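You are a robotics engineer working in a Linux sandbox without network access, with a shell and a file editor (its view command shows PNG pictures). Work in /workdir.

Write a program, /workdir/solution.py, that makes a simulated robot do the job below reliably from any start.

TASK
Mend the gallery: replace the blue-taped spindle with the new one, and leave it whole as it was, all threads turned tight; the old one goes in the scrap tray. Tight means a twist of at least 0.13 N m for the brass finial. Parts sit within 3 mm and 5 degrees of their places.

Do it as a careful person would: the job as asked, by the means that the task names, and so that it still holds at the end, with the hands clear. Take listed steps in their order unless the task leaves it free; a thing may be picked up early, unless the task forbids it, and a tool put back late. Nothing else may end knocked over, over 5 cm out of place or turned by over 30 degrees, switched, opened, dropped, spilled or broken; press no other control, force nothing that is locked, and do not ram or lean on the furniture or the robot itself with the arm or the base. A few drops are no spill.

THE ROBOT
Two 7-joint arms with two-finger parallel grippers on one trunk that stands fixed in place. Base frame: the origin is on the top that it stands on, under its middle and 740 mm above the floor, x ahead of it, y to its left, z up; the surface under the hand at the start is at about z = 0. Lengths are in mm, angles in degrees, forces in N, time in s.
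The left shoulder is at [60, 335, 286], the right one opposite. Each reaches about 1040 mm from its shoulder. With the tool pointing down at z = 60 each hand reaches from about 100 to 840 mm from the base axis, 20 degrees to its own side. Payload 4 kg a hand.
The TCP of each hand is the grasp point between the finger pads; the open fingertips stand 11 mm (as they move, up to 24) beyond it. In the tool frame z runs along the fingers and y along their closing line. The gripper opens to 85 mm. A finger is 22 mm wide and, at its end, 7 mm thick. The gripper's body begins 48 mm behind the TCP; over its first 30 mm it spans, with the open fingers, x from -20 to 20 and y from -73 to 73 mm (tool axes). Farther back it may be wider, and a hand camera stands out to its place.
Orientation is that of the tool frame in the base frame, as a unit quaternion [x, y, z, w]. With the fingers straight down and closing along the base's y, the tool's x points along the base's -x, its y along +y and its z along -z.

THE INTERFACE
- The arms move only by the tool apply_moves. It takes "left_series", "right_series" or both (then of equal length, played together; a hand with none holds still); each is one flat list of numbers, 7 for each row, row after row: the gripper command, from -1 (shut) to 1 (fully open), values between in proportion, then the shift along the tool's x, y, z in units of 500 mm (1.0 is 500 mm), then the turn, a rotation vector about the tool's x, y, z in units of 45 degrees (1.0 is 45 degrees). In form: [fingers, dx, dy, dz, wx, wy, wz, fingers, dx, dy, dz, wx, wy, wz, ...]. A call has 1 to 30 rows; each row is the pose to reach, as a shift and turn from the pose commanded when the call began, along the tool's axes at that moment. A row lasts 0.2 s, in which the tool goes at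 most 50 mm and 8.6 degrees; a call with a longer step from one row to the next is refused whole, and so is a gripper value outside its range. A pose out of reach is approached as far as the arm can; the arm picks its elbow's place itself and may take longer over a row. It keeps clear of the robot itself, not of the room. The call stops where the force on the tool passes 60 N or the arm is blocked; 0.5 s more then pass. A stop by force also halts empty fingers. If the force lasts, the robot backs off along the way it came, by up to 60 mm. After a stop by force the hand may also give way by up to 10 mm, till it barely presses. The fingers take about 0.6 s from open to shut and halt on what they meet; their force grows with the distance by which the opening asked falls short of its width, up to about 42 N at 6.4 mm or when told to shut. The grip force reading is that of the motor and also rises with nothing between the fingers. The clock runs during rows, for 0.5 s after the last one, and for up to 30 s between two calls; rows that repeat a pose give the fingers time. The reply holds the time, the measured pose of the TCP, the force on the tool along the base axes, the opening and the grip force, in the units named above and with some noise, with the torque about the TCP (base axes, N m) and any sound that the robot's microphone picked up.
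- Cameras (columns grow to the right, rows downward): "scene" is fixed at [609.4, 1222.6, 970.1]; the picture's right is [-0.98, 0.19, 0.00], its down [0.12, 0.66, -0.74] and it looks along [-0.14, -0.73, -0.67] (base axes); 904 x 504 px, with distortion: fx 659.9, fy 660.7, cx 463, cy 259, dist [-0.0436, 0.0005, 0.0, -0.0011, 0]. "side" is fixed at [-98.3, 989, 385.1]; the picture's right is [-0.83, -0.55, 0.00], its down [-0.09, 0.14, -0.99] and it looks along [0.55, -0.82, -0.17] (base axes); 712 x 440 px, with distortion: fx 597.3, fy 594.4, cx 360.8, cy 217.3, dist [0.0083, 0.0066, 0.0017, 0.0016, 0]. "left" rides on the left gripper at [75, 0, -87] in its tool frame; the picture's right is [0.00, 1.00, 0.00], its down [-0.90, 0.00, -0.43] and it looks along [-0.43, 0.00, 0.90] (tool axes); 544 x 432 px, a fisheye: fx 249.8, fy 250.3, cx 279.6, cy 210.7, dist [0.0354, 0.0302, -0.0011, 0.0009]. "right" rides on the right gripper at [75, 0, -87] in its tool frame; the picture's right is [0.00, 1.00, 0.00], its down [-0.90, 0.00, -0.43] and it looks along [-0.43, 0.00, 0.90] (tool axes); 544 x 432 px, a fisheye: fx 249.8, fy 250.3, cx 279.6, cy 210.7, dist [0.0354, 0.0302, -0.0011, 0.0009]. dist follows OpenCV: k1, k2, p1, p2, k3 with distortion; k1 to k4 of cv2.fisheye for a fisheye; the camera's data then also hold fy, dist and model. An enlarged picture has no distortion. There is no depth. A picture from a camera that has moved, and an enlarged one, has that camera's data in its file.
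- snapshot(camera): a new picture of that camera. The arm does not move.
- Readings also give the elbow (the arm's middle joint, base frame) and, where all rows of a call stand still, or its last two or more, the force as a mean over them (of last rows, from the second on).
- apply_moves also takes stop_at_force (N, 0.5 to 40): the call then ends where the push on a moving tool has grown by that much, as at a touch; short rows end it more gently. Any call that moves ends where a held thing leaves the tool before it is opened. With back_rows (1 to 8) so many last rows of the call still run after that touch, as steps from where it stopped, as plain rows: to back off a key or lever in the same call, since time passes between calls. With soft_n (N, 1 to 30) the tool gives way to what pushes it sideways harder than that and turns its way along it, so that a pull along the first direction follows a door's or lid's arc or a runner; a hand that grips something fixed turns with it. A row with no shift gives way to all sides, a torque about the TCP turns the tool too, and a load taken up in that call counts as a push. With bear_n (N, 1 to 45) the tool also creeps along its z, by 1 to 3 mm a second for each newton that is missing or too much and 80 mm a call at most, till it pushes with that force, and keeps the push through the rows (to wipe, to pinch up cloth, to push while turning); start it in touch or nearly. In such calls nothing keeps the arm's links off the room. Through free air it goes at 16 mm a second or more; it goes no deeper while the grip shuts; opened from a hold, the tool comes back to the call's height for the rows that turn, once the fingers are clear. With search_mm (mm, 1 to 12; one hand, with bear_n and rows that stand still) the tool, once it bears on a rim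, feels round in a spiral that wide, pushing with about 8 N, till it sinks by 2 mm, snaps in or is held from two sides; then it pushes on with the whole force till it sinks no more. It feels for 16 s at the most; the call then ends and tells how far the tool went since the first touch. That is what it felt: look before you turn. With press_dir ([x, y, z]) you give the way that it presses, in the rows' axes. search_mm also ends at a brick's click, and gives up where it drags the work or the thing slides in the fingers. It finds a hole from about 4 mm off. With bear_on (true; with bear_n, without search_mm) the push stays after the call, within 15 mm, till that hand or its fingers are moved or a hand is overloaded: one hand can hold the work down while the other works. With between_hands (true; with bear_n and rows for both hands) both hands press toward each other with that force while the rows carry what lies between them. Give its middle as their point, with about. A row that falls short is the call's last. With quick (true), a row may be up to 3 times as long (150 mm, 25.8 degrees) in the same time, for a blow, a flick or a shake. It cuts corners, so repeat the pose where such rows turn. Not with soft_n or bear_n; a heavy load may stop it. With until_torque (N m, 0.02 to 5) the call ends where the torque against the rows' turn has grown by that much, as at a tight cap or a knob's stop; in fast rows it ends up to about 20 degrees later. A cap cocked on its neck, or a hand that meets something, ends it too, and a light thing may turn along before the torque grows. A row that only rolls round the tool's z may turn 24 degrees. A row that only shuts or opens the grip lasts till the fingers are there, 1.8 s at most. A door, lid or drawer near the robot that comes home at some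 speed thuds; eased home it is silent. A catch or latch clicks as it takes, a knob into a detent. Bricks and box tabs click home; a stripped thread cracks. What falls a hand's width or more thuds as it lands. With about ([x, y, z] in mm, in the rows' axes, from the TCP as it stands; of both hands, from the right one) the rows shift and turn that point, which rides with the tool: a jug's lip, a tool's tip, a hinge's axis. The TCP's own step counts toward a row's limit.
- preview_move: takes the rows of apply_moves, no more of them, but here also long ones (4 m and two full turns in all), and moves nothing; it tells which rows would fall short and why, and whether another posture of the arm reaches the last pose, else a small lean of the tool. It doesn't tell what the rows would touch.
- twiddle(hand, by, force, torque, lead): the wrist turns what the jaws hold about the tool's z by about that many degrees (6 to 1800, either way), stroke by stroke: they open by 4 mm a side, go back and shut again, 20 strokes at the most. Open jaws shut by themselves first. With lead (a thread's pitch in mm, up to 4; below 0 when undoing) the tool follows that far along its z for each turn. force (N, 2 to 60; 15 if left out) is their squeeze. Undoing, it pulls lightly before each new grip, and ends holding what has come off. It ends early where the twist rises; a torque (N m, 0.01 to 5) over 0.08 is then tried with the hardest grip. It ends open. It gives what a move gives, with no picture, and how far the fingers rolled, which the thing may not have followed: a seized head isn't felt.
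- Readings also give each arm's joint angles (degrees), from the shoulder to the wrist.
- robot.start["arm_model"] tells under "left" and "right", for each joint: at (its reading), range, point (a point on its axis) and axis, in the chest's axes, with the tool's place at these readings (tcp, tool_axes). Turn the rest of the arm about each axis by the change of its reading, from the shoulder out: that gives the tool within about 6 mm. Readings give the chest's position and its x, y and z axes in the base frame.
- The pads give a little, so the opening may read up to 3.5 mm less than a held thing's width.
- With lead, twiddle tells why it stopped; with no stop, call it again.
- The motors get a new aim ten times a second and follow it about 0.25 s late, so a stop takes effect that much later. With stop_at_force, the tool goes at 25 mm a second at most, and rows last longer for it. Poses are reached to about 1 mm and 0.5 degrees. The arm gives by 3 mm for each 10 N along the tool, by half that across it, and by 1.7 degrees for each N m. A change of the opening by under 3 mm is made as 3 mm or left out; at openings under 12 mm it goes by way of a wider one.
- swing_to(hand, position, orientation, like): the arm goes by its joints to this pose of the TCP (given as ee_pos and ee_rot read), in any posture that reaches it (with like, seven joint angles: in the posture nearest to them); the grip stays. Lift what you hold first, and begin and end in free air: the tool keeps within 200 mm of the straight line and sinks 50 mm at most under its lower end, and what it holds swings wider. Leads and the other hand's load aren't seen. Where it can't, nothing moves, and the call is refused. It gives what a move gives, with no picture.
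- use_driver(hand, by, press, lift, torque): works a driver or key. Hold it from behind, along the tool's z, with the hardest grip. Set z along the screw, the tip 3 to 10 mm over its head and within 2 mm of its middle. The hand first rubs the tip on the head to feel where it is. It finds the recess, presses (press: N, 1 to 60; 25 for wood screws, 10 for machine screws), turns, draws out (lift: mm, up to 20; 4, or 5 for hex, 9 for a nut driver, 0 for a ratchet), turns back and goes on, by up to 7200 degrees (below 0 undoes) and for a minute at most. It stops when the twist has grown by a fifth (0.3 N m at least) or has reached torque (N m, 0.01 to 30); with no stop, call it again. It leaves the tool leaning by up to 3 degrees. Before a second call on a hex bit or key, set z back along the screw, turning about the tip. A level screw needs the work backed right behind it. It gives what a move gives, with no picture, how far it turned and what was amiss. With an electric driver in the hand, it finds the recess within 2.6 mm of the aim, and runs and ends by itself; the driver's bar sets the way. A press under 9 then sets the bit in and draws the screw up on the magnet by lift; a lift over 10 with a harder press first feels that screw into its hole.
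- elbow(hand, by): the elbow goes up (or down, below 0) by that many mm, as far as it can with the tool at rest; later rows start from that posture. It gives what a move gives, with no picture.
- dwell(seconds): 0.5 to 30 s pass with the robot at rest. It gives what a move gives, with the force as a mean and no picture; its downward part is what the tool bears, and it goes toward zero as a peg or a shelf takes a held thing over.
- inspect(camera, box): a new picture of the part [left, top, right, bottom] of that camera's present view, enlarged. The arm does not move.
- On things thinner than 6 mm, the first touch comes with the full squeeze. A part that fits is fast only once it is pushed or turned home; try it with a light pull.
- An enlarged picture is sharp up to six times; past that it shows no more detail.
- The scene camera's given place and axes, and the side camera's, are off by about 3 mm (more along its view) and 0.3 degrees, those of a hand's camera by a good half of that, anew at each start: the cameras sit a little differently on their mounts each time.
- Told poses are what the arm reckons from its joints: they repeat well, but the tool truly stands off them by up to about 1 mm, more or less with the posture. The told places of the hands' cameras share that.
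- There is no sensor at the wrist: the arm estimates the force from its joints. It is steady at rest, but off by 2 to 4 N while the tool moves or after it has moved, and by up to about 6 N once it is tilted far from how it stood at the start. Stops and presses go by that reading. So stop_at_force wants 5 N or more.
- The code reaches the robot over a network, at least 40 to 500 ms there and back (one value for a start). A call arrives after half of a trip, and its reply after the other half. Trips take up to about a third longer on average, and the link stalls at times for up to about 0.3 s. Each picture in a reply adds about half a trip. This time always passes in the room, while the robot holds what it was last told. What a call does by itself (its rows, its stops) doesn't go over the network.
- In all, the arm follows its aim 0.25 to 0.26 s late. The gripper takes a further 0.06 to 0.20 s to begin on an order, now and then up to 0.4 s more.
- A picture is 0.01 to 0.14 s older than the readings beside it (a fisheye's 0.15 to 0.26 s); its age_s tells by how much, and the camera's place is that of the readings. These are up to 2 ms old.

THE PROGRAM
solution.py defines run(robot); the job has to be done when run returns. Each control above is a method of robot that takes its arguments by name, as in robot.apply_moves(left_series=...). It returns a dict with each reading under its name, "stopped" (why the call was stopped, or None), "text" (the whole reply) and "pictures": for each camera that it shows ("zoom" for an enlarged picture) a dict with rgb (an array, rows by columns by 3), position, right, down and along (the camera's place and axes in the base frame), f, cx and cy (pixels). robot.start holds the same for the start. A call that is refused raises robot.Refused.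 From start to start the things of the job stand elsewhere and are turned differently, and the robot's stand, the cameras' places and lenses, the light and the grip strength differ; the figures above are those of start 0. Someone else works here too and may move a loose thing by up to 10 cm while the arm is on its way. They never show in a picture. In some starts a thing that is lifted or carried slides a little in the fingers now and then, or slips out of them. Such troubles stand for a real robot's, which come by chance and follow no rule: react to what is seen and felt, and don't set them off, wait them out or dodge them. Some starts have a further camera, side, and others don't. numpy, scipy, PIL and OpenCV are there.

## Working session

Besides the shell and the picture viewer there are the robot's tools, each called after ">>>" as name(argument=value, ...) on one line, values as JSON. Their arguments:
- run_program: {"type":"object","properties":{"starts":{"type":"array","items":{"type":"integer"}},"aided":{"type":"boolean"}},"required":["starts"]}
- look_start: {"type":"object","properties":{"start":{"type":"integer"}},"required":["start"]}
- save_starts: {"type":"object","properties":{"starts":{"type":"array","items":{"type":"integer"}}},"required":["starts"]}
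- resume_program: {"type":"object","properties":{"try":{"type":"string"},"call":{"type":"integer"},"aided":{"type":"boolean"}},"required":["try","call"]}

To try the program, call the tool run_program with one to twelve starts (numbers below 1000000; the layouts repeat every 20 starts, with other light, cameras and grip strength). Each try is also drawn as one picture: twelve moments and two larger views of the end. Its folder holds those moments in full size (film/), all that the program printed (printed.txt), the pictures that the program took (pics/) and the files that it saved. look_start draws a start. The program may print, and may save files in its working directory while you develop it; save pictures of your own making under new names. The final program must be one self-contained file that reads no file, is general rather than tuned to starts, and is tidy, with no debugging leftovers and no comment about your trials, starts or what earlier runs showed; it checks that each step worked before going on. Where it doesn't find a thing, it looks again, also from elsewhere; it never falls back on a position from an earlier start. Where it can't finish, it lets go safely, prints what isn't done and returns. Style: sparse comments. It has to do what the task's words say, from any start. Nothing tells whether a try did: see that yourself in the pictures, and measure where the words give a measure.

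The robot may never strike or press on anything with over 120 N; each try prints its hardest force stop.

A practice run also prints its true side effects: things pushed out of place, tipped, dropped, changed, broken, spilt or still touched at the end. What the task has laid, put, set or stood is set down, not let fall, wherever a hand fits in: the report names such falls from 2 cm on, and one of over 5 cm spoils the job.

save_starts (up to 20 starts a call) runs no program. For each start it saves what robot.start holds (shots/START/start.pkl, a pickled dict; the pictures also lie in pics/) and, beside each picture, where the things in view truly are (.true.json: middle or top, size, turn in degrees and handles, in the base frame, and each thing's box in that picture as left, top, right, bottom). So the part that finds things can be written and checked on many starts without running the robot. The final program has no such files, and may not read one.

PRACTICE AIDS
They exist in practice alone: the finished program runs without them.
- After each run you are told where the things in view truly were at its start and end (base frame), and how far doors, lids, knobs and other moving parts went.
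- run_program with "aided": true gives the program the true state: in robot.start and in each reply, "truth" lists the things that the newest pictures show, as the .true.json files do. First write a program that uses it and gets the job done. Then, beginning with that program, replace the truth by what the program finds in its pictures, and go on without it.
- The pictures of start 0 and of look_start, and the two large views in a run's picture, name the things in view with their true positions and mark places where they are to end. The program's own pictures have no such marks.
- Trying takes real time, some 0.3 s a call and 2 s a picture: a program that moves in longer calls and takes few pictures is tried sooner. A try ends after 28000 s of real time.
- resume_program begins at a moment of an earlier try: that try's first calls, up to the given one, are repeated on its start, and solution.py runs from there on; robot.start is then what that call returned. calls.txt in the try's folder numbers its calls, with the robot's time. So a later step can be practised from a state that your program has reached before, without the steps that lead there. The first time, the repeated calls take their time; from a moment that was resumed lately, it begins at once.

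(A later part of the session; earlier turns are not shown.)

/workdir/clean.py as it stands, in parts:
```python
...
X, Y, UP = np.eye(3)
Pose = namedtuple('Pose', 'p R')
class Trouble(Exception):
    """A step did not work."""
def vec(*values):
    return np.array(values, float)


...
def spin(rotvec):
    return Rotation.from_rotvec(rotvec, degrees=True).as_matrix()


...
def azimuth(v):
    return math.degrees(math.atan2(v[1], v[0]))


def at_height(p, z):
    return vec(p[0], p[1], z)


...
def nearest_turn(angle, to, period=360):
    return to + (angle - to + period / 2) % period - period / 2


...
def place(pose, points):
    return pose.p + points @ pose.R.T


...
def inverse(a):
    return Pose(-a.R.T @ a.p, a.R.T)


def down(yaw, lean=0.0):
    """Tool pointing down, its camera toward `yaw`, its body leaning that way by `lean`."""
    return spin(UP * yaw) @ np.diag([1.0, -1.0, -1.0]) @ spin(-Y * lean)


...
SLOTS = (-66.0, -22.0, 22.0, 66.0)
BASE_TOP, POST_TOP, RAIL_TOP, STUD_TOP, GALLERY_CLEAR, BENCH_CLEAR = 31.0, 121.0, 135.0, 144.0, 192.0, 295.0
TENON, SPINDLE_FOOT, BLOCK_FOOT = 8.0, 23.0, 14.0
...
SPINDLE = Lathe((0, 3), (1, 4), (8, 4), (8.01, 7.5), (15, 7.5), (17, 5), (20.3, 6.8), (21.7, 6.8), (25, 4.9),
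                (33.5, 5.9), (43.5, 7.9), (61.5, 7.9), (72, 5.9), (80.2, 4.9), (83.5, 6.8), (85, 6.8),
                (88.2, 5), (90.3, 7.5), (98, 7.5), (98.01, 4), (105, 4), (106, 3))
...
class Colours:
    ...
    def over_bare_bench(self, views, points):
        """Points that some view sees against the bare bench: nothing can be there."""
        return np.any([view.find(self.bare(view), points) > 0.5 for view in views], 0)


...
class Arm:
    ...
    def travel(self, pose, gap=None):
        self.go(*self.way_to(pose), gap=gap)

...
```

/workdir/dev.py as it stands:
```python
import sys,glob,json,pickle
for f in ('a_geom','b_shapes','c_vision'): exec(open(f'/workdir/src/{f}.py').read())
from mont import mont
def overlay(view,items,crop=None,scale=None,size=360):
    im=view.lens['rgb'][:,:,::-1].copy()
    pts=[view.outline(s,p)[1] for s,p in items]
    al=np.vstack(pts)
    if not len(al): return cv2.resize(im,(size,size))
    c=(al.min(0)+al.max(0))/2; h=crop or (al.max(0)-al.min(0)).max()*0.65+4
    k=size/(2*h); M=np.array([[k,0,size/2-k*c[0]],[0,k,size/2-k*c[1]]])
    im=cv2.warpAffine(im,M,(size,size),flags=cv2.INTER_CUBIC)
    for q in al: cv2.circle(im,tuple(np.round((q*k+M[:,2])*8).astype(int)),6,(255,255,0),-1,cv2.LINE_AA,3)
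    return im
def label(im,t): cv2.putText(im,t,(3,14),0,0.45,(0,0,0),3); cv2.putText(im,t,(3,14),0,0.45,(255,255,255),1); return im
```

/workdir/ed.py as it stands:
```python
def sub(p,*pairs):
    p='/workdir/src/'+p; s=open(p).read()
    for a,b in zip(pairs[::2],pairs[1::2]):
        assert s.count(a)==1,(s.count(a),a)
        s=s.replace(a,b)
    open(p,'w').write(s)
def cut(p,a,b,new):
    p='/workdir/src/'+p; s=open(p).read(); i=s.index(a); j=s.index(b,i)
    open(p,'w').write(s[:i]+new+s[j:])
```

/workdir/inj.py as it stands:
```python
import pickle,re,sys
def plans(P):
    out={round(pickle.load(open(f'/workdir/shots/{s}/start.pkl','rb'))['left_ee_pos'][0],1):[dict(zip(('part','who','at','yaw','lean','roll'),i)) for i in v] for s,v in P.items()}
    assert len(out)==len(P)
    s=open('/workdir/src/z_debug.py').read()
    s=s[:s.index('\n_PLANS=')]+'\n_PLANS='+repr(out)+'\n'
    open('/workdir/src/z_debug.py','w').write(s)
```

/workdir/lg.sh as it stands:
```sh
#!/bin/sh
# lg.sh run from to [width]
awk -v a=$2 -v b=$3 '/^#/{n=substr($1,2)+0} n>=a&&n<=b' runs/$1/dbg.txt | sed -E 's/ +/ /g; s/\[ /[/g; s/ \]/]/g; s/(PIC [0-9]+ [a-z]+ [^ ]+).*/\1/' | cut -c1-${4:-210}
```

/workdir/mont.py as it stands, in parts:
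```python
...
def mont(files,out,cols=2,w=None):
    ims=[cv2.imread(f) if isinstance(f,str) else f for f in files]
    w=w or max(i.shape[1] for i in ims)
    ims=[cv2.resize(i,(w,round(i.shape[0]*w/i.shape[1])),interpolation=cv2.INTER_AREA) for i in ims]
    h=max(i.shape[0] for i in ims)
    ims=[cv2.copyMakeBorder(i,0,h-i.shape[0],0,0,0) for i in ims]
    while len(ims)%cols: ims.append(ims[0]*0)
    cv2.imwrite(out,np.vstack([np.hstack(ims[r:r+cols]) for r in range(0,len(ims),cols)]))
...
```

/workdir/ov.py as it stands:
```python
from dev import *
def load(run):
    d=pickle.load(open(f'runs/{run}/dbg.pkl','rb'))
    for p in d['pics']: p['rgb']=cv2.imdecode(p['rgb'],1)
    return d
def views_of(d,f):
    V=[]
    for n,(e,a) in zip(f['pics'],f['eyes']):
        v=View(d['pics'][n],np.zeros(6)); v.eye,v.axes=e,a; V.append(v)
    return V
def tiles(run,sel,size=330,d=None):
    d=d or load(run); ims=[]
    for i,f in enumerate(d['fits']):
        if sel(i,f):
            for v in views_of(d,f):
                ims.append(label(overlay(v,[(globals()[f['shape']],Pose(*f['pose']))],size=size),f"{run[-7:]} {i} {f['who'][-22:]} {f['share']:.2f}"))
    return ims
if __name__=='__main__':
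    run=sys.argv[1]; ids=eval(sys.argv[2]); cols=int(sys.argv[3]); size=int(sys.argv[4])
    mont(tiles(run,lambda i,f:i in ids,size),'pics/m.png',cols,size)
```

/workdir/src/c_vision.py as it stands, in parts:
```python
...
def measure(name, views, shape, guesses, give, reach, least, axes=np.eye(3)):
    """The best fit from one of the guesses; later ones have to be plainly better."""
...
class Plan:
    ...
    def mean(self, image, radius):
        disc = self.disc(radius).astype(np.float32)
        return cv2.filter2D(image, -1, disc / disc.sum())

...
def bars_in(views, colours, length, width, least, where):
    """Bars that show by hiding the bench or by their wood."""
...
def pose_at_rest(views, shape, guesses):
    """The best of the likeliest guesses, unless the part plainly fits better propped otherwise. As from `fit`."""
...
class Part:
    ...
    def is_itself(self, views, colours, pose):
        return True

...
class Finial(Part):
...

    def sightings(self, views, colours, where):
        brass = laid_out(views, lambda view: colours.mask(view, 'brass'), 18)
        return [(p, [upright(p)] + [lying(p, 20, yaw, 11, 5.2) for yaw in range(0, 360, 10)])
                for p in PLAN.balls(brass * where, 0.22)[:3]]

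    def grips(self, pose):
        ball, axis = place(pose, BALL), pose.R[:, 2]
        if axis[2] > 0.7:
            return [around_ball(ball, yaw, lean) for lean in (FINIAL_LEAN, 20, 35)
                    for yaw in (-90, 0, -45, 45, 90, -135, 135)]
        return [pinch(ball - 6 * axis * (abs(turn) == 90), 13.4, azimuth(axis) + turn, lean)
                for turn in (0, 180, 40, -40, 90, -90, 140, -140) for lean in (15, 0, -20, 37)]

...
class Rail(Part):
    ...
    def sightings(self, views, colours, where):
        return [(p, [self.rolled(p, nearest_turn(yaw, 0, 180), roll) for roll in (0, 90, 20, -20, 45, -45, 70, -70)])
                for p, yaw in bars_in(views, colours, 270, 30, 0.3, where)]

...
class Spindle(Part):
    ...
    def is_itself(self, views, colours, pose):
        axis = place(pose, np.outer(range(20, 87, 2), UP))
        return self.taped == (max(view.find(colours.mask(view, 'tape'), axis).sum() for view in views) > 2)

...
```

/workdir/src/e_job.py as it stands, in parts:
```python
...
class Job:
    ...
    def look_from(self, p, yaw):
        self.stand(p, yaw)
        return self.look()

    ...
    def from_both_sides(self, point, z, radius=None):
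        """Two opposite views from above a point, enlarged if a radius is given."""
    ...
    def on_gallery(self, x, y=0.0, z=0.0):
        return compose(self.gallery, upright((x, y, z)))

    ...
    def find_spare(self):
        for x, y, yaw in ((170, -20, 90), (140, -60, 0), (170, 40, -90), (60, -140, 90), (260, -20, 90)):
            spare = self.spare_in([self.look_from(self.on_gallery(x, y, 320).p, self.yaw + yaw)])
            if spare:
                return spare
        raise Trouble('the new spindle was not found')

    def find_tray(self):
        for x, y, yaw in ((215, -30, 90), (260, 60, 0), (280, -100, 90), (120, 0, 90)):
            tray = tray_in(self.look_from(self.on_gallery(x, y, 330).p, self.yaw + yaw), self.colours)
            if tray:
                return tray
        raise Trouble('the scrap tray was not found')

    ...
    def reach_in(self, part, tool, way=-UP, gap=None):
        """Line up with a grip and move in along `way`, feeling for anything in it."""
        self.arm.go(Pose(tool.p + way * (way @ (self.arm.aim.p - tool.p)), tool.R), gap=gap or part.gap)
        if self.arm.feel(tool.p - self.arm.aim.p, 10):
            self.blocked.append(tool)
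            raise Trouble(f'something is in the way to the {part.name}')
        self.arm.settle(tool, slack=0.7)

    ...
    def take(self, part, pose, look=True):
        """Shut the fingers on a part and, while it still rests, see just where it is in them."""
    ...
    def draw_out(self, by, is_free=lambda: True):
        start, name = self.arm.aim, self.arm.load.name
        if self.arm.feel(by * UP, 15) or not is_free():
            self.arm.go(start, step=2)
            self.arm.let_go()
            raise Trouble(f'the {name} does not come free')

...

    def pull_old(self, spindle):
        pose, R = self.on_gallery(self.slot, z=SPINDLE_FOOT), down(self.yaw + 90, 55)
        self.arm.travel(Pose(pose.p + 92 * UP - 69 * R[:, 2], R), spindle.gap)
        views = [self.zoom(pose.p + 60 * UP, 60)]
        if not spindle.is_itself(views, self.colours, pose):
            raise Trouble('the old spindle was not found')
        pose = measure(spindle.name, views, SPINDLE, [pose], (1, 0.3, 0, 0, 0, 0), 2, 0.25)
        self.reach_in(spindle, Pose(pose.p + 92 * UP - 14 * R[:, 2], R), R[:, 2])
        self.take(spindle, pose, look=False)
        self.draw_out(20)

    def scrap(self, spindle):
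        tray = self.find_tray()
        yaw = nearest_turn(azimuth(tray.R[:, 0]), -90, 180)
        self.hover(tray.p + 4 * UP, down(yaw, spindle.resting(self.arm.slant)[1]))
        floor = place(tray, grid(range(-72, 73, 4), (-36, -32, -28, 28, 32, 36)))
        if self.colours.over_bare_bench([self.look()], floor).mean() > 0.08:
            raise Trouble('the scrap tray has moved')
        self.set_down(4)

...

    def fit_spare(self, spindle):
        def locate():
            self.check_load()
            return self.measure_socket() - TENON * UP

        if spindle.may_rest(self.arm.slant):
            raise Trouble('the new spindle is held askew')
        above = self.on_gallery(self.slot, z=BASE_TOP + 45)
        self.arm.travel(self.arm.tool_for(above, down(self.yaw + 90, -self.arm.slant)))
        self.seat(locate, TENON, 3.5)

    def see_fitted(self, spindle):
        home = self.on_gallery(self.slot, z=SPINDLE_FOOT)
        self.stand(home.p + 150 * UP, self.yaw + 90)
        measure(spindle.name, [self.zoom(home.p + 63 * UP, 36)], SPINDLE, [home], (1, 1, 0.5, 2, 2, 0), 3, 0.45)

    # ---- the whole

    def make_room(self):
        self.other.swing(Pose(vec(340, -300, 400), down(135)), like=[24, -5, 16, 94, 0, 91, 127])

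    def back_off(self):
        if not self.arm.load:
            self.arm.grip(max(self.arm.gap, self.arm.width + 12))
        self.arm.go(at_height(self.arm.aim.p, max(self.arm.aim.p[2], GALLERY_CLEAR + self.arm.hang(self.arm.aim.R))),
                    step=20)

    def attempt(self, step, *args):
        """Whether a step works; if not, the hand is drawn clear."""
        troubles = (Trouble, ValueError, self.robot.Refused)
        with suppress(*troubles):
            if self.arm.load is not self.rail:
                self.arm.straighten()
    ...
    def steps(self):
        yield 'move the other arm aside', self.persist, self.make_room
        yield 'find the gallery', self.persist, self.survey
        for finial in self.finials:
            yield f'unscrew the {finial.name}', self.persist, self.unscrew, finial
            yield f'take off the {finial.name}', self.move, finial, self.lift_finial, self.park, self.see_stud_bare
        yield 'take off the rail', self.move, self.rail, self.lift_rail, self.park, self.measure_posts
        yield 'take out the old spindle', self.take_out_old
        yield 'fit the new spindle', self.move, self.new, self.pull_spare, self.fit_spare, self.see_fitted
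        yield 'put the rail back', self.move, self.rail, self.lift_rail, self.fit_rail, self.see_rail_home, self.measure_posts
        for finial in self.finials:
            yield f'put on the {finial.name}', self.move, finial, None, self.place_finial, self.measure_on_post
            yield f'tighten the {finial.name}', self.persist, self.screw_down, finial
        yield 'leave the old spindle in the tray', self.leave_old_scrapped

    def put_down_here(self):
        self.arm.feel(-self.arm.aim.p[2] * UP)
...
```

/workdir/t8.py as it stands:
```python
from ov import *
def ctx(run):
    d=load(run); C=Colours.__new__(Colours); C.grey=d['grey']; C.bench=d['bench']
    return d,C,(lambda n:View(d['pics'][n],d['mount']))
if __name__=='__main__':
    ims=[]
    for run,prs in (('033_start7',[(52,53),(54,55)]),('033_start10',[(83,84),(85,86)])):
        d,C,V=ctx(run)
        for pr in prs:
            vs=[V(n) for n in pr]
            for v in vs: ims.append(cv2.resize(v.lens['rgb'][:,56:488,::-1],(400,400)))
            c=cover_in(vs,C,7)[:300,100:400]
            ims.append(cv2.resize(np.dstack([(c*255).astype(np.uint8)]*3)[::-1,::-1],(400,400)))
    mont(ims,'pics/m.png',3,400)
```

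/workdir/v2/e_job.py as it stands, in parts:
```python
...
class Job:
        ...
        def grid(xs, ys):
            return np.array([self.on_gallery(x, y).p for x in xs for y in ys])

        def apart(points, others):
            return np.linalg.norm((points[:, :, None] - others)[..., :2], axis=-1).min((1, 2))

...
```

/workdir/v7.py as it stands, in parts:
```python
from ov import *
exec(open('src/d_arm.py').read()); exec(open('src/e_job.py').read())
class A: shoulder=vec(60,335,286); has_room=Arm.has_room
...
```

>>> run_program(starts=[13,6,7,10,11,15])

```text
start 13: the program ran to its end; ended at 1197 s after 420 calls; force stops 0; side effects: none; picture: runs/034_start13/film.png
truly, at the start (base frame, mm): spindle middle [366.0, 340.0, 76.0], turned -180.0 degrees; spindle middle [322.0, 340.0, 76.0], turned -180.0 degrees; spindle middle [513.0, 348.0, 67.0], turned -167.0 degrees; spindle middle [234.0, 340.0, 76.0], turned -180.0 degrees; top rail middle [300.0, 340.0, 128.0], turned 180.0 degrees; brass finial middle [412.0, 340.0, 155.0], turned -180.0 degrees; brass finial middle [188.0, 340.0, 155.0], turned -180.0 degrees; blue-taped spindle middle [278.0, 340.0, 76.0], turned -180.0 degrees; scrap tray top [630.0, 338.0, 4.0], turned -176.0 degrees; broad diamond middle [420.0, 75.0, 10.0], turned -83.0 degrees; broad diamond middle [325.0, 28.0, 10.0], turned -86.0 degrees; broad diamond middle [420.0, -20.0, 10.0], turned -99.0 degrees; parquetry leaflet middle [589.0, -40.0, 133.0], turned -90.0 degrees; broad diamond middle [230.0, 75.0, 10.0], turned -96.0 degrees; broad diamond middle [230.0, -20.0, 10.0], turned -82.0 degrees; gallery base middle [300.0, 340.0, 77.0], turned -180.0 degrees
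truly, at the end (base frame, mm): spindle middle [366.0, 339.0, 76.0], turned 179.0 degrees; spindle middle [322.0, 340.0, 76.0], turned -180.0 degrees; spindle middle [278.0, 340.0, 76.0], turned -165.0 degrees; spindle middle [234.0, 341.0, 76.0], turned 180.0 degrees; top rail middle [300.0, 341.0, 128.0], turned 180.0 degrees; brass finial middle [412.0, 339.0, 155.0], turned -124.0 degrees; brass finial middle [188.0, 341.0, 155.0], turned -89.0 degrees; blue-taped spindle middle [627.0, 339.0, 12.0], turned 4.0 degrees; scrap tray top [630.0, 338.0, 4.0], turned -176.0 degrees; gallery base middle [300.0, 340.0, 77.0], turned 180.0 degrees; spindle block middle [513.0, 348.0, 11.0], turned -167.0 degrees; slim diamond middle [420.0, -380.0, 10.0], turned -99.0 degrees; scrap tray middle [630.0, 338.0, 18.0], turned -176.0 degrees; ten-sided frame middle [285.0, -200.0, 12.0], turned -90.0 degrees; slim diamond middle [325.0, -428.0, 10.0], turned -86.0 degrees; broad diamond middle [420.0, 75.0, 10.0], turned -83.0 degrees
FAILED bring near finial | the near finial slipped out of the fingers | t 393.6 #119
INJECT rail (8, -160, 70)
FAILED bring rail | the rail slipped out of the fingers | t 501.7 #160
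FAILED bring rail | the rail is the wrong way up | t 633.6 #224
FAILED see_rail_home rail | the rail is not where it should be | t 715.1 #256

start 6: the program ran to its end; ended at 1068 s after 441 calls; force stops 0; side effects: none; picture: runs/034_start6/film.png
truly, at the start (base frame, mm): spindle middle [416.0, 290.0, 76.0], turned -180.0 degrees; spindle middle [372.0, 290.0, 76.0], turned -180.0 degrees; spindle middle [543.0, 353.0, 67.0], turned 176.0 degrees; spindle middle [284.0, 290.0, 76.0], turned -180.0 degrees; top rail middle [350.0, 290.0, 128.0], turned 180.0 degrees; brass finial middle [462.0, 290.0, 155.0], turned -180.0 degrees; brass finial middle [238.0, 290.0, 155.0], turned -180.0 degrees; blue-taped spindle middle [328.0, 290.0, 76.0], turned -180.0 degrees; scrap tray top [664.0, 249.0, 4.0], turned -171.0 degrees; broad diamond middle [470.0, 25.0, 10.0], turned -83.0 degrees; parquetry leaflet middle [639.0, -90.0, 133.0], turned -90.0 degrees; broad diamond middle [375.0, -22.0, 10.0], turned -86.0 degrees; broad diamond middle [470.0, -70.0, 10.0], turned -99.0 degrees; broad diamond middle [280.0, 25.0, 10.0], turned -96.0 degrees; gallery base middle [350.0, 290.0, 77.0], turned -180.0 degrees; broad diamond middle [280.0, -70.0, 10.0], turned -82.0 degrees
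truly, at the end (base frame, mm): spindle middle [416.0, 289.0, 76.0], turned 180.0 degrees; spindle middle [373.0, 290.0, 76.0], turned 180.0 degrees; spindle middle [329.0, 290.0, 76.0], turned 176.0 degrees; spindle middle [285.0, 290.0, 76.0], turned -178.0 degrees; top rail middle [351.0, 290.0, 128.0], turned 179.0 degrees; brass finial middle [463.0, 289.0, 155.0], turned -135.0 degrees; brass finial middle [239.0, 291.0, 155.0], turned -135.0 degrees; blue-taped spindle middle [662.0, 252.0, 12.0], turned 9.0 degrees; scrap tray top [665.0, 249.0, 4.0], turned -171.0 degrees; gallery base middle [351.0, 290.0, 77.0], turned 180.0 degrees; spindle block middle [543.0, 353.0, 11.0], turned 176.0 degrees; ten-sided frame middle [335.0, -250.0, 12.0], turned -90.0 degrees; slim diamond middle [375.0, -478.0, 10.0], turned -86.0 degrees; slim diamond middle [470.0, -430.0, 10.0], turned -99.0 degrees; scrap tray middle [665.0, 249.0, 18.0], turned -171.0 degrees
INJECT rail (8, -160, 70)
FAILED bring rail | the rail slipped out of the fingers | t 427.1 #156
FAILED bring rail | the rail is the wrong way up | t 538.0 #222
FAILED see_rail_home rail | the rail is not where it should be | t 604.2 #255
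FAILED bring near finial | the near finial is not between the fingers | t 870.3 #370
FAILED measure_on_post near finial | the near finial is not where it should be | t 879.4 #376

start 7: the program ran to its end; ended at 2402 s after 944 calls; force stops 0; side effects: none; picture: runs/034_start7/film.png
truly, at the start (base frame, mm): spindle middle [366.0, 390.0, 76.0], turned -180.0 degrees; spindle middle [322.0, 390.0, 76.0], turned -180.0 degrees; spindle middle [438.0, 305.0, 67.0], turned -180.0 degrees; spindle middle [234.0, 390.0, 76.0], turned -180.0 degrees; top rail middle [300.0, 390.0, 128.0], turned 180.0 degrees; brass finial middle [412.0, 390.0, 155.0], turned -180.0 degrees; brass finial middle [188.0, 390.0, 155.0], turned -180.0 degrees; blue-taped spindle middle [278.0, 390.0, 76.0], turned -180.0 degrees; scrap tray top [627.0, 374.0, 4.0], turned -176.0 degrees; broad diamond middle [420.0, 30.0, 10.0], turned -99.0 degrees; broad diamond middle [325.0, 78.0, 10.0], turned -86.0 degrees; parquetry leaflet middle [589.0, 10.0, 133.0], turned -90.0 degrees; broad diamond middle [420.0, 125.0, 10.0], turned -83.0 degrees; broad diamond middle [230.0, 30.0, 10.0], turned -82.0 degrees; gallery base middle [300.0, 390.0, 77.0], turned -180.0 degrees; broad diamond middle [230.0, 125.0, 10.0], turned -96.0 degrees
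truly, at the end (base frame, mm): spindle middle [365.0, 390.0, 76.0], turned 179.0 degrees; spindle middle [321.0, 390.0, 76.0], turned 179.0 degrees; spindle middle [277.0, 389.0, 76.0], turned -179.0 degrees; spindle middle [233.0, 389.0, 76.0], turned -180.0 degrees; top rail middle [297.0, 309.0, 19.0], turned -172.0 degrees; brass finial middle [334.0, 287.0, 21.0], turned 159.0 degrees; brass finial middle [265.0, 175.0, 20.0], turned 120.0 degrees; blue-taped spindle middle [619.0, 375.0, 12.0], turned 4.0 degrees; scrap tray top [627.0, 374.0, 4.0], turned -176.0 degrees; gallery base middle [299.0, 390.0, 77.0], turned -180.0 degrees; spindle block middle [438.0, 305.0, 11.0], turned -180.0 degrees; broad diamond middle [420.0, 125.0, 10.0], turned -83.0 degrees; slim diamond middle [325.0, -378.0, 10.0], turned -86.0 degrees; slim diamond middle [420.0, -330.0, 10.0], turned -99.0 degrees; scrap tray middle [627.0, 374.0, 18.0], turned -176.0 degrees; slim diamond middle [420.0, -425.0, 10.0], turned -83.0 degrees
INJECT rail (8, -48, 105)
FAILED bring rail | the rail slipped out of the fingers | t 429.1 #147
FAILED bring rail | the rail is not where it should be | t 728.5 #276
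FAILED see_rail_home rail | the rail is not where it should be | t 738.8 #282
FAILED bring rail | the rail is not where it should be | t 969.3 #371
FAILED see_rail_home rail | the rail is not where it should be | t 979.3 #377
FAILED bring rail | the rail is not where it should be | t 1192.2 #462
FAILED see_rail_home rail | the rail is not where it should be | t 1202.6 #468
FAILED bring rail | the rail is not where it should be | t 1416.8 #553
FAILED see_rail_home rail | the rail is not where it should be | t 1436.7 #561
FAILED bring rail | the rail is not where it should be | t 1674.2 #652
FAILED see_rail_home rail | the rail is not where it should be | t 1684.7 #658
FAILED bring rail | the rail is not where it should be | t 1900.2 #743
FAILED see_rail_home rail | the rail is not where it should be | t 1910.5 #749
FAILED bring rail | the rail is not where it should be | t 2141.1 #840
FAILED see_rail_home rail | the rail is not where it should be | t 2151.7 #846
FAILED bring rail | the rail is not where it should be | t 2378.2 #935
FAILED see_rail_home rail | the rail is not where it should be | t 2398.5 #943
Stopped: the rail is not where it should be. Not done: put the rail back, put on the far finial, tighten the far finial, put on the near finial, tighten the near finial, leave the old spindle in the tray

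start 10: the program ran to its end; ended at 981 s after 398 calls; force stops 0; side effects: none; picture: runs/034_start10/film.png
truly, at the start (base frame, mm): spindle middle [416.0, 290.0, 76.0], turned -180.0 degrees; spindle middle [372.0, 290.0, 76.0], turned -180.0 degrees; spindle middle [525.0, 217.0, 67.0], turned 170.0 degrees; spindle middle [284.0, 290.0, 76.0], turned -180.0 degrees; top rail middle [350.0, 290.0, 128.0], turned 180.0 degrees; brass finial middle [462.0, 290.0, 155.0], turned -180.0 degrees; brass finial middle [238.0, 290.0, 155.0], turned -180.0 degrees; blue-taped spindle middle [328.0, 290.0, 76.0], turned -180.0 degrees; scrap tray top [683.0, 277.0, 4.0], turned -177.0 degrees; broad diamond middle [375.0, -22.0, 10.0], turned -86.0 degrees; broad diamond middle [280.0, 25.0, 10.0], turned -96.0 degrees; broad diamond middle [470.0, 25.0, 10.0], turned -83.0 degrees; broad diamond middle [280.0, -70.0, 10.0], turned -82.0 degrees; broad diamond middle [470.0, -70.0, 10.0], turned -99.0 degrees; gallery base middle [350.0, 290.0, 77.0], turned -180.0 degrees; parquetry leaflet middle [639.0, -90.0, 133.0], turned -90.0 degrees
truly, at the end (base frame, mm): spindle middle [416.0, 289.0, 76.0], turned 179.0 degrees; spindle middle [372.0, 289.0, 76.0], turned -180.0 degrees; spindle middle [328.0, 290.0, 76.0], turned 170.0 degrees; spindle middle [284.0, 290.0, 76.0], turned 180.0 degrees; top rail middle [349.0, 289.0, 128.0], turned 180.0 degrees; brass finial middle [462.0, 289.0, 155.0], turned -130.0 degrees; brass finial middle [238.0, 291.0, 155.0], turned -135.0 degrees; blue-taped spindle middle [682.0, 276.0, 12.0], turned 4.0 degrees; scrap tray top [683.0, 277.0, 4.0], turned -177.0 degrees; gallery base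 middle [350.0, 290.0, 77.0], turned 180.0 degrees; spindle block middle [525.0, 217.0, 11.0], turned 170.0 degrees; ten-sided frame middle [335.0, -250.0, 12.0], turned -90.0 degrees; slim diamond middle [375.0, -478.0, 10.0], turned -86.0 degrees; slim diamond middle [470.0, -430.0, 10.0], turned -99.0 degrees; scrap tray middle [683.0, 277.0, 18.0], turned -177.0 degrees
INJECT rail (8, 48, 105)
FAILED bring rail | the rail slipped out of the fingers | t 377.7 #140
FAILED bring rail | the rail is the wrong way up | t 504.2 #211
FAILED see_rail_home rail | the rail is not where it should be | t 584.7 #246

start 11: the program ran to its end; ended at 1034 s after 416 calls; force stops 0; side effects: none; picture: runs/034_start11/film.png
truly, at the start (base frame, mm): spindle middle [416.0, 290.0, 76.0], turned -180.0 degrees; spindle middle [372.0, 290.0, 76.0], turned -180.0 degrees; spindle middle [563.0, 331.0, 67.0], turned -178.0 degrees; spindle middle [284.0, 290.0, 76.0], turned -180.0 degrees; top rail middle [350.0, 290.0, 128.0], turned 180.0 degrees; brass finial middle [462.0, 290.0, 155.0], turned -180.0 degrees; brass finial middle [238.0, 290.0, 155.0], turned -180.0 degrees; blue-taped spindle middle [328.0, 290.0, 76.0], turned -180.0 degrees; scrap tray top [669.0, 271.0, 4.0], turned -179.0 degrees; broad diamond middle [375.0, -22.0, 10.0], turned -86.0 degrees; broad diamond middle [470.0, 25.0, 10.0], turned -83.0 degrees; broad diamond middle [280.0, 25.0, 10.0], turned -96.0 degrees; broad diamond middle [470.0, -70.0, 10.0], turned -99.0 degrees; broad diamond middle [280.0, -70.0, 10.0], turned -82.0 degrees; parquetry leaflet middle [639.0, -90.0, 133.0], turned -90.0 degrees; gallery base middle [350.0, 290.0, 77.0], turned -180.0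 degrees
truly, at the end (base frame, mm): spindle middle [417.0, 289.0, 76.0], turned 179.0 degrees; spindle middle [373.0, 290.0, 76.0], turned 180.0 degrees; spindle middle [329.0, 290.0, 76.0], turned -178.0 degrees; spindle middle [285.0, 291.0, 76.0], turned 180.0 degrees; top rail middle [352.0, 290.0, 128.0], turned 179.0 degrees; brass finial middle [463.0, 289.0, 155.0], turned -137.0 degrees; brass finial middle [239.0, 291.0, 155.0], turned -139.0 degrees; blue-taped spindle middle [668.0, 272.0, 12.0], turned 1.0 degrees; scrap tray top [669.0, 271.0, 4.0], turned -179.0 degrees; gallery base middle [351.0, 290.0, 77.0], turned 180.0 degrees; spindle block middle [563.0, 331.0, 11.0], turned -178.0 degrees; ten-sided frame middle [335.0, -250.0, 12.0], turned -90.0 degrees; slim diamond middle [375.0, -478.0, 10.0], turned -86.0 degrees; slim diamond middle [470.0, -430.0, 10.0], turned -99.0 degrees; scrap tray middle [669.0, 271.0, 18.0], turned -179.0 degrees
INJECT rail (8, -160, 70)
FAILED bring rail | the rail slipped out of the fingers | t 445.5 #158
FAILED bring rail | the rail is the wrong way up | t 558.1 #224
FAILED see_rail_home rail | the rail is not where it should be | t 628.5 #255

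start 15: the program ran to its end; ended at 1115 s after 518 calls; force stops 0; side effects: none; picture: runs/034_start15/film.png
truly, at the start (base frame, mm): spindle middle [416.0, 290.0, 76.0], turned -180.0 degrees; spindle middle [372.0, 290.0, 76.0], turned -180.0 degrees; spindle middle [497.0, 206.0, 67.0], turned -178.0 degrees; spindle middle [284.0, 290.0, 76.0], turned -180.0 degrees; top rail middle [350.0, 290.0, 128.0], turned 180.0 degrees; brass finial middle [462.0, 290.0, 155.0], turned -180.0 degrees; brass finial middle [238.0, 290.0, 155.0], turned -180.0 degrees; blue-taped spindle middle [328.0, 290.0, 76.0], turned -180.0 degrees; scrap tray top [671.0, 282.0, 4.0], turned 172.0 degrees; gallery base middle [350.0, 290.0, 77.0], turned -180.0 degrees; broad diamond middle [375.0, -22.0, 10.0], turned -86.0 degrees; broad diamond middle [280.0, 25.0, 10.0], turned -96.0 degrees; spindle block middle [497.0, 206.0, 11.0], turned -178.0 degrees; broad diamond middle [470.0, 25.0, 10.0], turned -83.0 degrees; broad diamond middle [280.0, -70.0, 10.0], turned -82.0 degrees; broad diamond middle [470.0, -70.0, 10.0], turned -99.0 degrees
truly, at the end (base frame, mm): spindle middle [415.0, 290.0, 76.0], turned -180.0 degrees; spindle middle [371.0, 290.0, 76.0], turned -180.0 degrees; spindle middle [497.0, 206.0, 67.0], turned -178.0 degrees; spindle middle [283.0, 289.0, 76.0], turned -180.0 degrees; top rail middle [350.0, 128.0, 7.0], turned -180.0 degrees; brass finial middle [384.0, 191.0, 20.0], turned 172.0 degrees; brass finial middle [314.0, 192.0, 20.0], turned 179.0 degrees; blue-taped spindle middle [324.0, 300.0, 84.0], turned 179.0 degrees; scrap tray top [671.0, 282.0, 4.0], turned 172.0 degrees; gallery base middle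 [349.0, 289.0, 77.0], turned -180.0 degrees; spindle block middle [497.0, 206.0, 11.0], turned -178.0 degrees; ten-sided frame middle [335.0, -250.0, 12.0], turned -90.0 degrees; slim diamond middle [375.0, -478.0, 10.0], turned -86.0 degrees; slim diamond middle [470.0, -430.0, 10.0], turned -99.0 degrees; scrap tray middle [671.0, 282.0, 18.0], turned 172.0 degrees
INJECT old (-20, 22, 170)
FAILED bring old spindle | the old spindle slipped out of the fingers | t 404.2 #156
FAILED see_scrapped old spindle | the old spindle is not in the tray | t 413.7 #163
FAILED bring old spindle | the old spindle is not where it should be | t 474.0 #191
FAILED see_scrapped old spindle | the old spindle is not in the tray | t 483.4 #198
FAILED bring old spindle | the old spindle is not where it should be | t 544.3 #226
FAILED see_scrapped old spindle | the old spindle is not in the tray | t 553.7 #233
FAILED see_socket_free | the socket is not where it should be | t 558.6 #237
FAILED bring old spindle | the old spindle is not where it should be | t 617.0 #265
FAILED see_scrapped old spindle | the old spindle is not in the tray | t 626.3 #272
FAILED bring old spindle | the old spindle is not where it should be | t 687.1 #300
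FAILED see_scrapped old spindle | the old spindle is not in the tray | t 696.4 #307
FAILED bring old spindle | the old spindle is not where it should be | t 757.4 #335
FAILED see_scrapped old spindle | the old spindle is not in the tray | t 766.8 #342
FAILED bring old spindle | the old spindle is not where it should be | t 827.2 #370
FAILED see_scrapped old spindle | the old spindle is not in the tray | t 836.5 #377
FAILED bring old spindle | the old spindle is not where it should be | t 896.1 #405
FAILED see_scrapped old spindle | the old spindle is not in the tray | t 905.4 #412
FAILED bring old spindle | the old spindle is not where it should be | t 965.8 #440
FAILED see_scrapped old spindle | the old spindle is not in the tray | t 975.1 #447
FAILED bring old spindle | the old spindle is not where it should be | t 1033.2 #475
FAILED see_scrapped old spindle | the old spindle is not in the tray | t 1042.5 #482
FAILED bring old spindle | the old spindle is not where it should be | t 1102.8 #510
FAILED see_scrapped old spindle | the old spindle is not in the tray | t 1112.5 #517
Stopped: the old spindle is not in the tray. Not done: take out the old spindle, fit the new spindle, put the rail back, put on the far finial, tighten the far finial, put on the near finial, tighten the near finial, leave the old spindle in the tray
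```

```bash
cd /workdir; ./lg.sh 034_start7 196 262 160 | awk '/drag/ || (/FIT/ && /share (0\.[5-9]|1)/)' | cut -c1-140 | head -30; python3 - <<'E'
from ov import *
d=load('034_start7')
best={}
for i,f in enumerate(d['fits']):
    if 'pose_at_rest' in f['who'] and f['shape']=='RAIL' and 280<f['pose'][0][1]<360:
        k=tuple(f['pics'])
        if k not in best or f['share']>d['fits'][best[k]]['share']: best[k]=i
ids=list(best.values()); print([(i,round(d['fits'][i]['share'],2)) for i in ids])
mont(tiles('034_start7',lambda i,f:i in (ids[0],ids[-1]),560,d),'pics/m.png',2,560)
E
```

```text
 FIT 96 search_bench/pose_at_rest RAIL [299.3 305.11 7.4] d [-1.59 1.45 2.27] rot [6.38 -1.07 0.2] share 0.55
 FIT 97 search_bench/pose_at_rest RAIL [299.94 305.56 8.23] d [2.4 -1.81 8.23] rot [-11.61 -3.18 0.09] share 0.53
 FIT 120 search_bench/pose_at_rest RAIL [299.16 305.18 7.57] d [-1.6 1.57 2.44] rot [7.26 -1.24 0.3] share 0.56
 FIT 121 search_bench/pose_at_rest RAIL [299.74 305.5 8.08] d [2.09 -1.96 8.08] rot [-11.55 -3.12 0.08] share 0.54
 FIT 132 search_bench/pose_at_rest RAIL [191.5 520.76 -3.67] d [1.13 -1.09 -17.77] rot [-1.76 -0.41 0.17] share 0.58
 FIT 144 search_bench/pose_at_rest RAIL [299.25 305.34 7.47] d [-1.23 1.56 2.34] rot [6.78 -0.85 0.08] share 0.54
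 FIT 145 search_bench/pose_at_rest RAIL [299.64 305.65 7.59] d [2.01 -1.03 7.59] rot [-11.62 -2.91 0.71] share 0.52
 FIT 152 search_bench/pose_at_rest RAIL [258.99 512.42 15.] d [-0.14 1.67 0.] rot [0. 0. 0.23] share 0.63
 FIT 160 search_bench/pose_at_rest RAIL [279.47 520.53 6.02] d [3.96 1.82 6.02] rot [14.28 -0.06 -0.04] share 0.54
 FIT 180 search_bench/pose_at_rest RAIL [299.11 305.06 7.48] d [-1.48 1.49 2.35] rot [5.93 -1.04 0.14] share 0.56
 FIT 181 search_bench/pose_at_rest RAIL [299.81 305.74 8.27] d [2.1 -1.63 8.27] rot [-10.91 -3.13 0.13] share 0.56
 FIT 198 search_bench/pose_at_rest RAIL [309.66 518.69 10.61] d [-0.21 0.01 0.] rot [0. 0. 0.14] share 0.57
 FIT 204 search_bench/pose_at_rest RAIL [309.37 518.97 10.68] d [-0.29 0.28 0.07] rot [2.31 0.09 -0.02] share 0.60
 FIT 205 search_bench/pose_at_rest RAIL [307.74 519.43 8.53] d [2.98 0.54 3.4] rot [3.04 0.08 -0.05] share 0.53
 FIT 207 search_bench/pose_at_rest RAIL [306.33 524.84 7.39] d [0.33 -0.66 2.26] rot [-6.04 0.09 -0.01] share 0.54
 FIT 216 search_bench/pose_at_rest RAIL [300.08 310.51 10.6] d [1.23 -6. 5.47] rot [-19.76 -5.04 -1.17] share 0.56
[(96, np.float64(0.55)), (120, np.float64(0.56)), (144, np.float64(0.54)), (181, np.float64(0.56)), (216, np.float64(0.56)), (268, np.float64(0.55)), (292, np.float64(0.54)), (316, np.float64(0.35)), (328, np.float64(0.55)), (352, np.float64(0.56)), (389, np.float64(0.57)), (440, np.float64(0.54)), (465, np.float64(0.57)), (477, np.float64(0.55)), (502, np.float64(0.54)), (525, np.float64(0.17)), (537, np.float64(0.54)), (565, np.float64(0.48)), (611, np.float64(0.55)), (626, np.float64(0.48)), (647, np.float64(0.55)), (672, np.float64(0.37)), (696, np.float64(0.16)), (707, np.float64(0.56)), (731, np.float64(0.57)), (783, np.float64(0.54)), (799, np.float64(0.47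)), (818, np.float64(0.56)), (842, np.float64(0.54)), (878, np.float64(0.55)), (914, np.float64(0.57)), (965, np.float64(0.56)), (989, np.float64(0.57)), (1001, np.float64(0.55)), (1025, np.float64(0.36)), (1051, np.float64(0.17)), (1061, np.float64(0.54)), (1090, np.float64(0.47)), (1137, np.float64(0.56)), (1150, np.float64(0.48)), (1173, np.float64(0.56)), (1197, np.float64(0.53)), (1233, np.float64(0.56)), (1269, np.float64(0.56)), (1321, np.float64(0.56)), (1345, np.float64(0.55)), (1358, np.float64(0.56)), (1382, np.float64(0.37)), (1393, np.float64(0.55)), (1418, np.float64(0.39)), (1429, np.float64(0.55)), (1453, np.float64(0.56))]
```

View /workdir/pics/m.png

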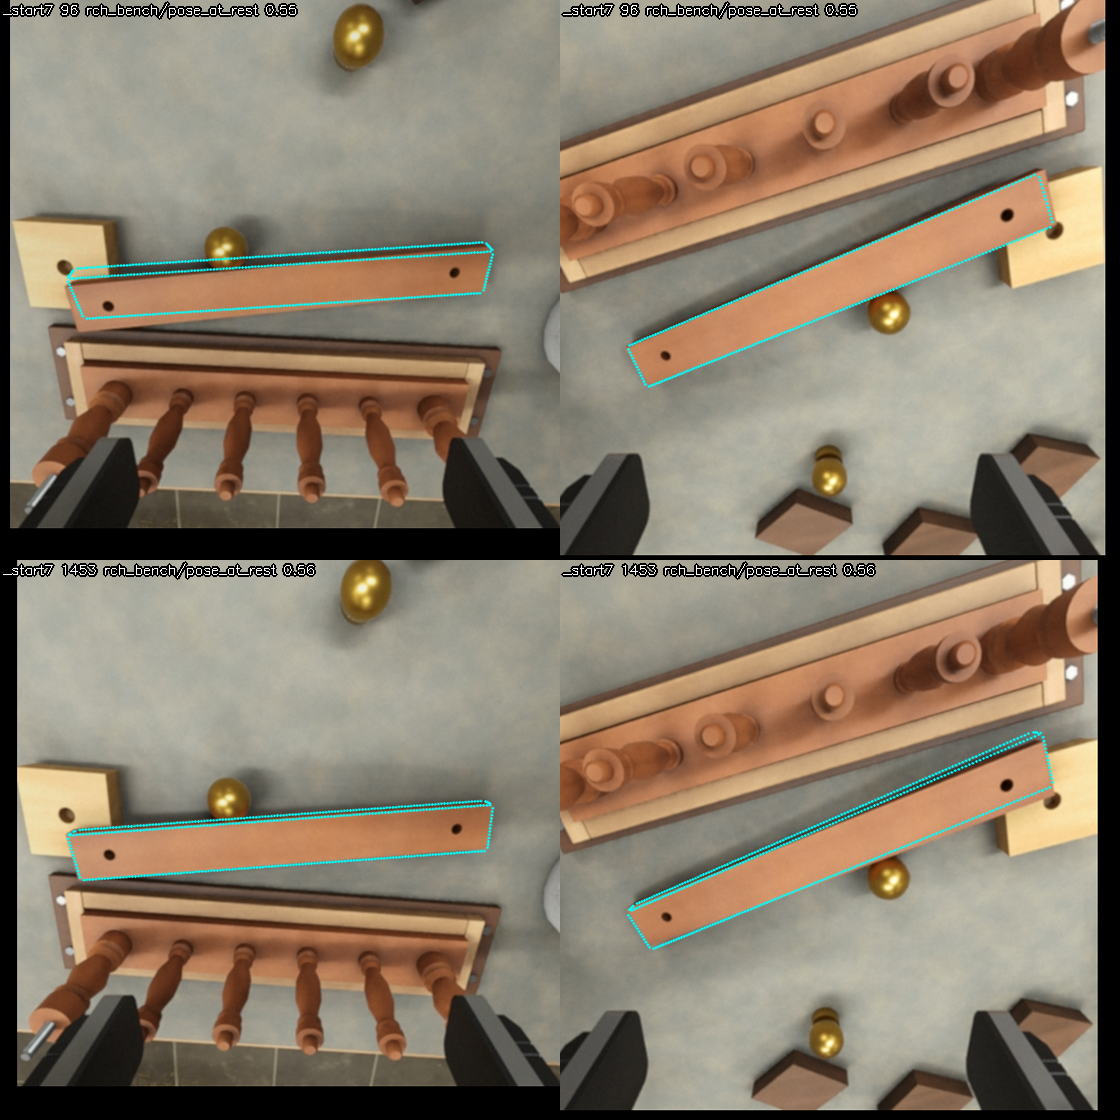

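```bash
cd /workdir; python3 - <<'E'
from ed import *
cut('c_vision.py',"    def sightings(self, views, colours, where):\n        return [(p, [self.rolled","\n    def grips",'''    def sightings(self, views, colours, where):
        tilts = [spin(Y * pitch) @ spin(X * roll) for pitch in (0, 3, -3, 6, -6) for roll in (0, 90, 20, -20, 50, -50)]
        return [(p, [self.resting_at(p, spin(UP * nearest_turn(yaw, 0, 180)) @ tilt) for tilt in tilts])
                for p, yaw in bars_in(views, colours, 270, 30, 0.3, where)]

    def resting_at(self, middle, R):
        """With its lowest corner on the bench."""
        return Pose(at_height(middle, np.abs(R[2]) @ (135, 15, 7)) - 7 * R[:, 2], R)
''')
cut('e_job.py',"    def pull_old(","\n    def scrap(",'''    def standing_at_slot(self, spindle):
        """A spindle in the socket, or on the base beside it."""
        homes = [self.on_gallery(self.slot, z=z) for z in (SPINDLE_FOOT, BASE_TOP)]
        views = self.from_both_sides(homes[0].p + 60 * UP, 215, 50)
        pose = measure(spindle.name, views, SPINDLE, homes, (6, 6, 0, 1, 1, 0), 16, 0.5)
        if not spindle.is_itself(views, self.colours, pose):
            raise Trouble(f'the {spindle.name} was not found')
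        return pose

    def pull_old(self, spindle):
        pose, R = self.standing_at_slot(spindle), down(self.yaw + 90, 55)
        self.arm.travel(Pose(pose.p + 92 * UP - 69 * R[:, 2], R), spindle.gap)
        self.reach_in(spindle, Pose(pose.p + 92 * UP - 14 * R[:, 2], R), R[:, 2])
        self.take(spindle, pose, look=False)
        self.draw_out(20)
''')
sub('e_job.py',"        raise Trouble('the new spindle was not found')\n","        return self.standing_at_slot(self.new)\n")
E
cat > t9.py <<'E'
from t8 import *
import time
R,O,N,F=Rail('r'),Spindle('o',True),Spindle('n',False),Finial('f',0)
def go(run,part,near,rad=40,mx=2):
    d,C,V=ctx(run); G=Pose(*d['gallery']); seen=set(); k=0
    for f in d['fits']:
        if 'pose_at_rest' in f['who'] and tuple(f['pics']) not in seen:
            seen.add(tuple(f['pics'])); p=place(Pose(*f['guess']),globals()[f['shape']].hull).mean(0)
            if apart(place(inverse(G),p),vec(*near,0))<rad and f['shape']=='RAIL':
                vs=views_of(d,f); p=at_height(p,0); Rg=f['guess'][1]
                g=[R.resting_at(p,spin(UP*azimuth(Rg[:,0]))@spin(Y*pitch)@spin(X*roll)) for pitch in (0,3,-3,6,-6) for roll in (0,90,20,-20,50,-50)]
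                t=time.time(); pose,s=pose_at_rest(vs,part.shape,g)
                print(run,part.name,place(inverse(G),place(pose,part.shape.hull).mean(0)).round(1),pose.R[:,2].round(2),'%.2f'%s,'%.1fs'%(time.time()-t)); k+=1
                if k>=mx: break
go('034_start7',R,(0,-81),30,6); go('034_start7',R,(0,125),90,4); go('034_start10',R,(0,95),30); go('034_start6',R,(0,-160),30); go('034_start13',R,(0,-160),30); go('024_start12',R,(0,-160),20,2);go('025_start8',R,(0,-160),20,2);go('032_start6',R,(0,-170),20,2)
E
python3 t9.py
```

```text
034_start7 r [ -3.3 -79.7  19.5] [-0.09 -0.01  1.  ] 0.93 4.4s
034_start7 r [ -3.3 -79.7  19.5] [-0.09 -0.01  1.  ] 0.94 4.2s
034_start7 r [ -3.3 -79.3  19.6] [-0.09 -0.01  1.  ] 0.95 4.2s
034_start7 r [ -3.  -79.4  19.6] [-0.09 -0.01  1.  ] 0.94 4.3s
034_start7 r [ -3.1 -79.9  19.2] [-0.09 -0.01  1.  ] 0.91 4.5s
034_start7 r [ -3.3 -79.7  19.3] [-0.09 -0.01  1.  ] 0.93 4.6s
034_start7 r [-13.2 116.3  15. ] [ 0. -1.  0.] 0.64 4.9s
034_start7 r [  7.4 133.9  11.7] [ 0.   -0.34  0.94] 0.46 4.6s
034_start7 r [  2.9 116.   15. ] [ 0. -1.  0.] 0.56 4.7s
034_start7 r [  7.1 132.6  15.5] [0.   0.26 0.97] 0.58 4.8s
034_start10 r [ 0.1 96.9  7. ] [0. 0. 1.] 0.89 4.7s
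034_start6 r [  -0.4 -158.5   15. ] [-0. -1.  0.] 1.00 4.3s
034_start6 r [   0.3 -180.1    7. ] [0. 0. 1.] 0.97 4.4s
034_start13 r [  -1.5 -159.4    7. ] [0. 0. 1.] 0.89 4.3s
034_start13 r [   0.4 -175.     7. ] [0. 0. 1.] 0.87 4.5s
024_start12 r [   2.  -158.2    7. ] [0. 0. 1.] 0.90 4.6s
024_start12 r [   0.2 -155.1    7. ] [0. 0. 1.] 0.92 4.4s
025_start8 r [  -0.3 -160.5    7. ] [0. 0. 1.] 0.86 4.5s
032_start6 r [   0.7 -177.2    7. ] [0. 0. 1.] 0.83 4.5s
```

```bash
cd /workdir; python3 - <<'E'
from ed import *
sub('e_job.py',
"""    # ---- the whole

""","""    # ---- the whole

    def see_whole(self):
        view = self.look_from(self.on_gallery(20, -110, 240).p, self.yaw - 90)
        columns = place(self.gallery, grid(SLOTS, [0], range(62, 86, 2)))
        if self.colours.over_bare_bench([view], columns).reshape(len(SLOTS), -1).mean(1).max() > 0.5:
            raise Trouble('a spindle is missing')

""",
"""        yield 'leave the old spindle in the tray', self.leave_old_scrapped
""","""        yield 'leave the old spindle in the tray', self.leave_old_scrapped
        yield 'leave the gallery whole', self.persist, self.see_whole
""")
from inj import plans
plans({7:[('rail','park',(8,-48,105),0,0,0)],16:[('rail','park',(8,-40,105),0,0,0)],18:[('rail','park',(8,36,105),0,0,0)],
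 15:[('old','find_tray',(-20,22,170),90,55),('new','fit_spare',(-18,-10,180),90,0)],19:[('old','find_tray',(-20,35,200),90,55),('new','fit_spare',(-18,-24,220),90,0)],
 3:[('old','find_tray',(-10,-10,220),90,55),('new','fit_spare',(-12,20,200),90,0)]})
E
sh mk.sh
```

```text
1498 clean.py
```

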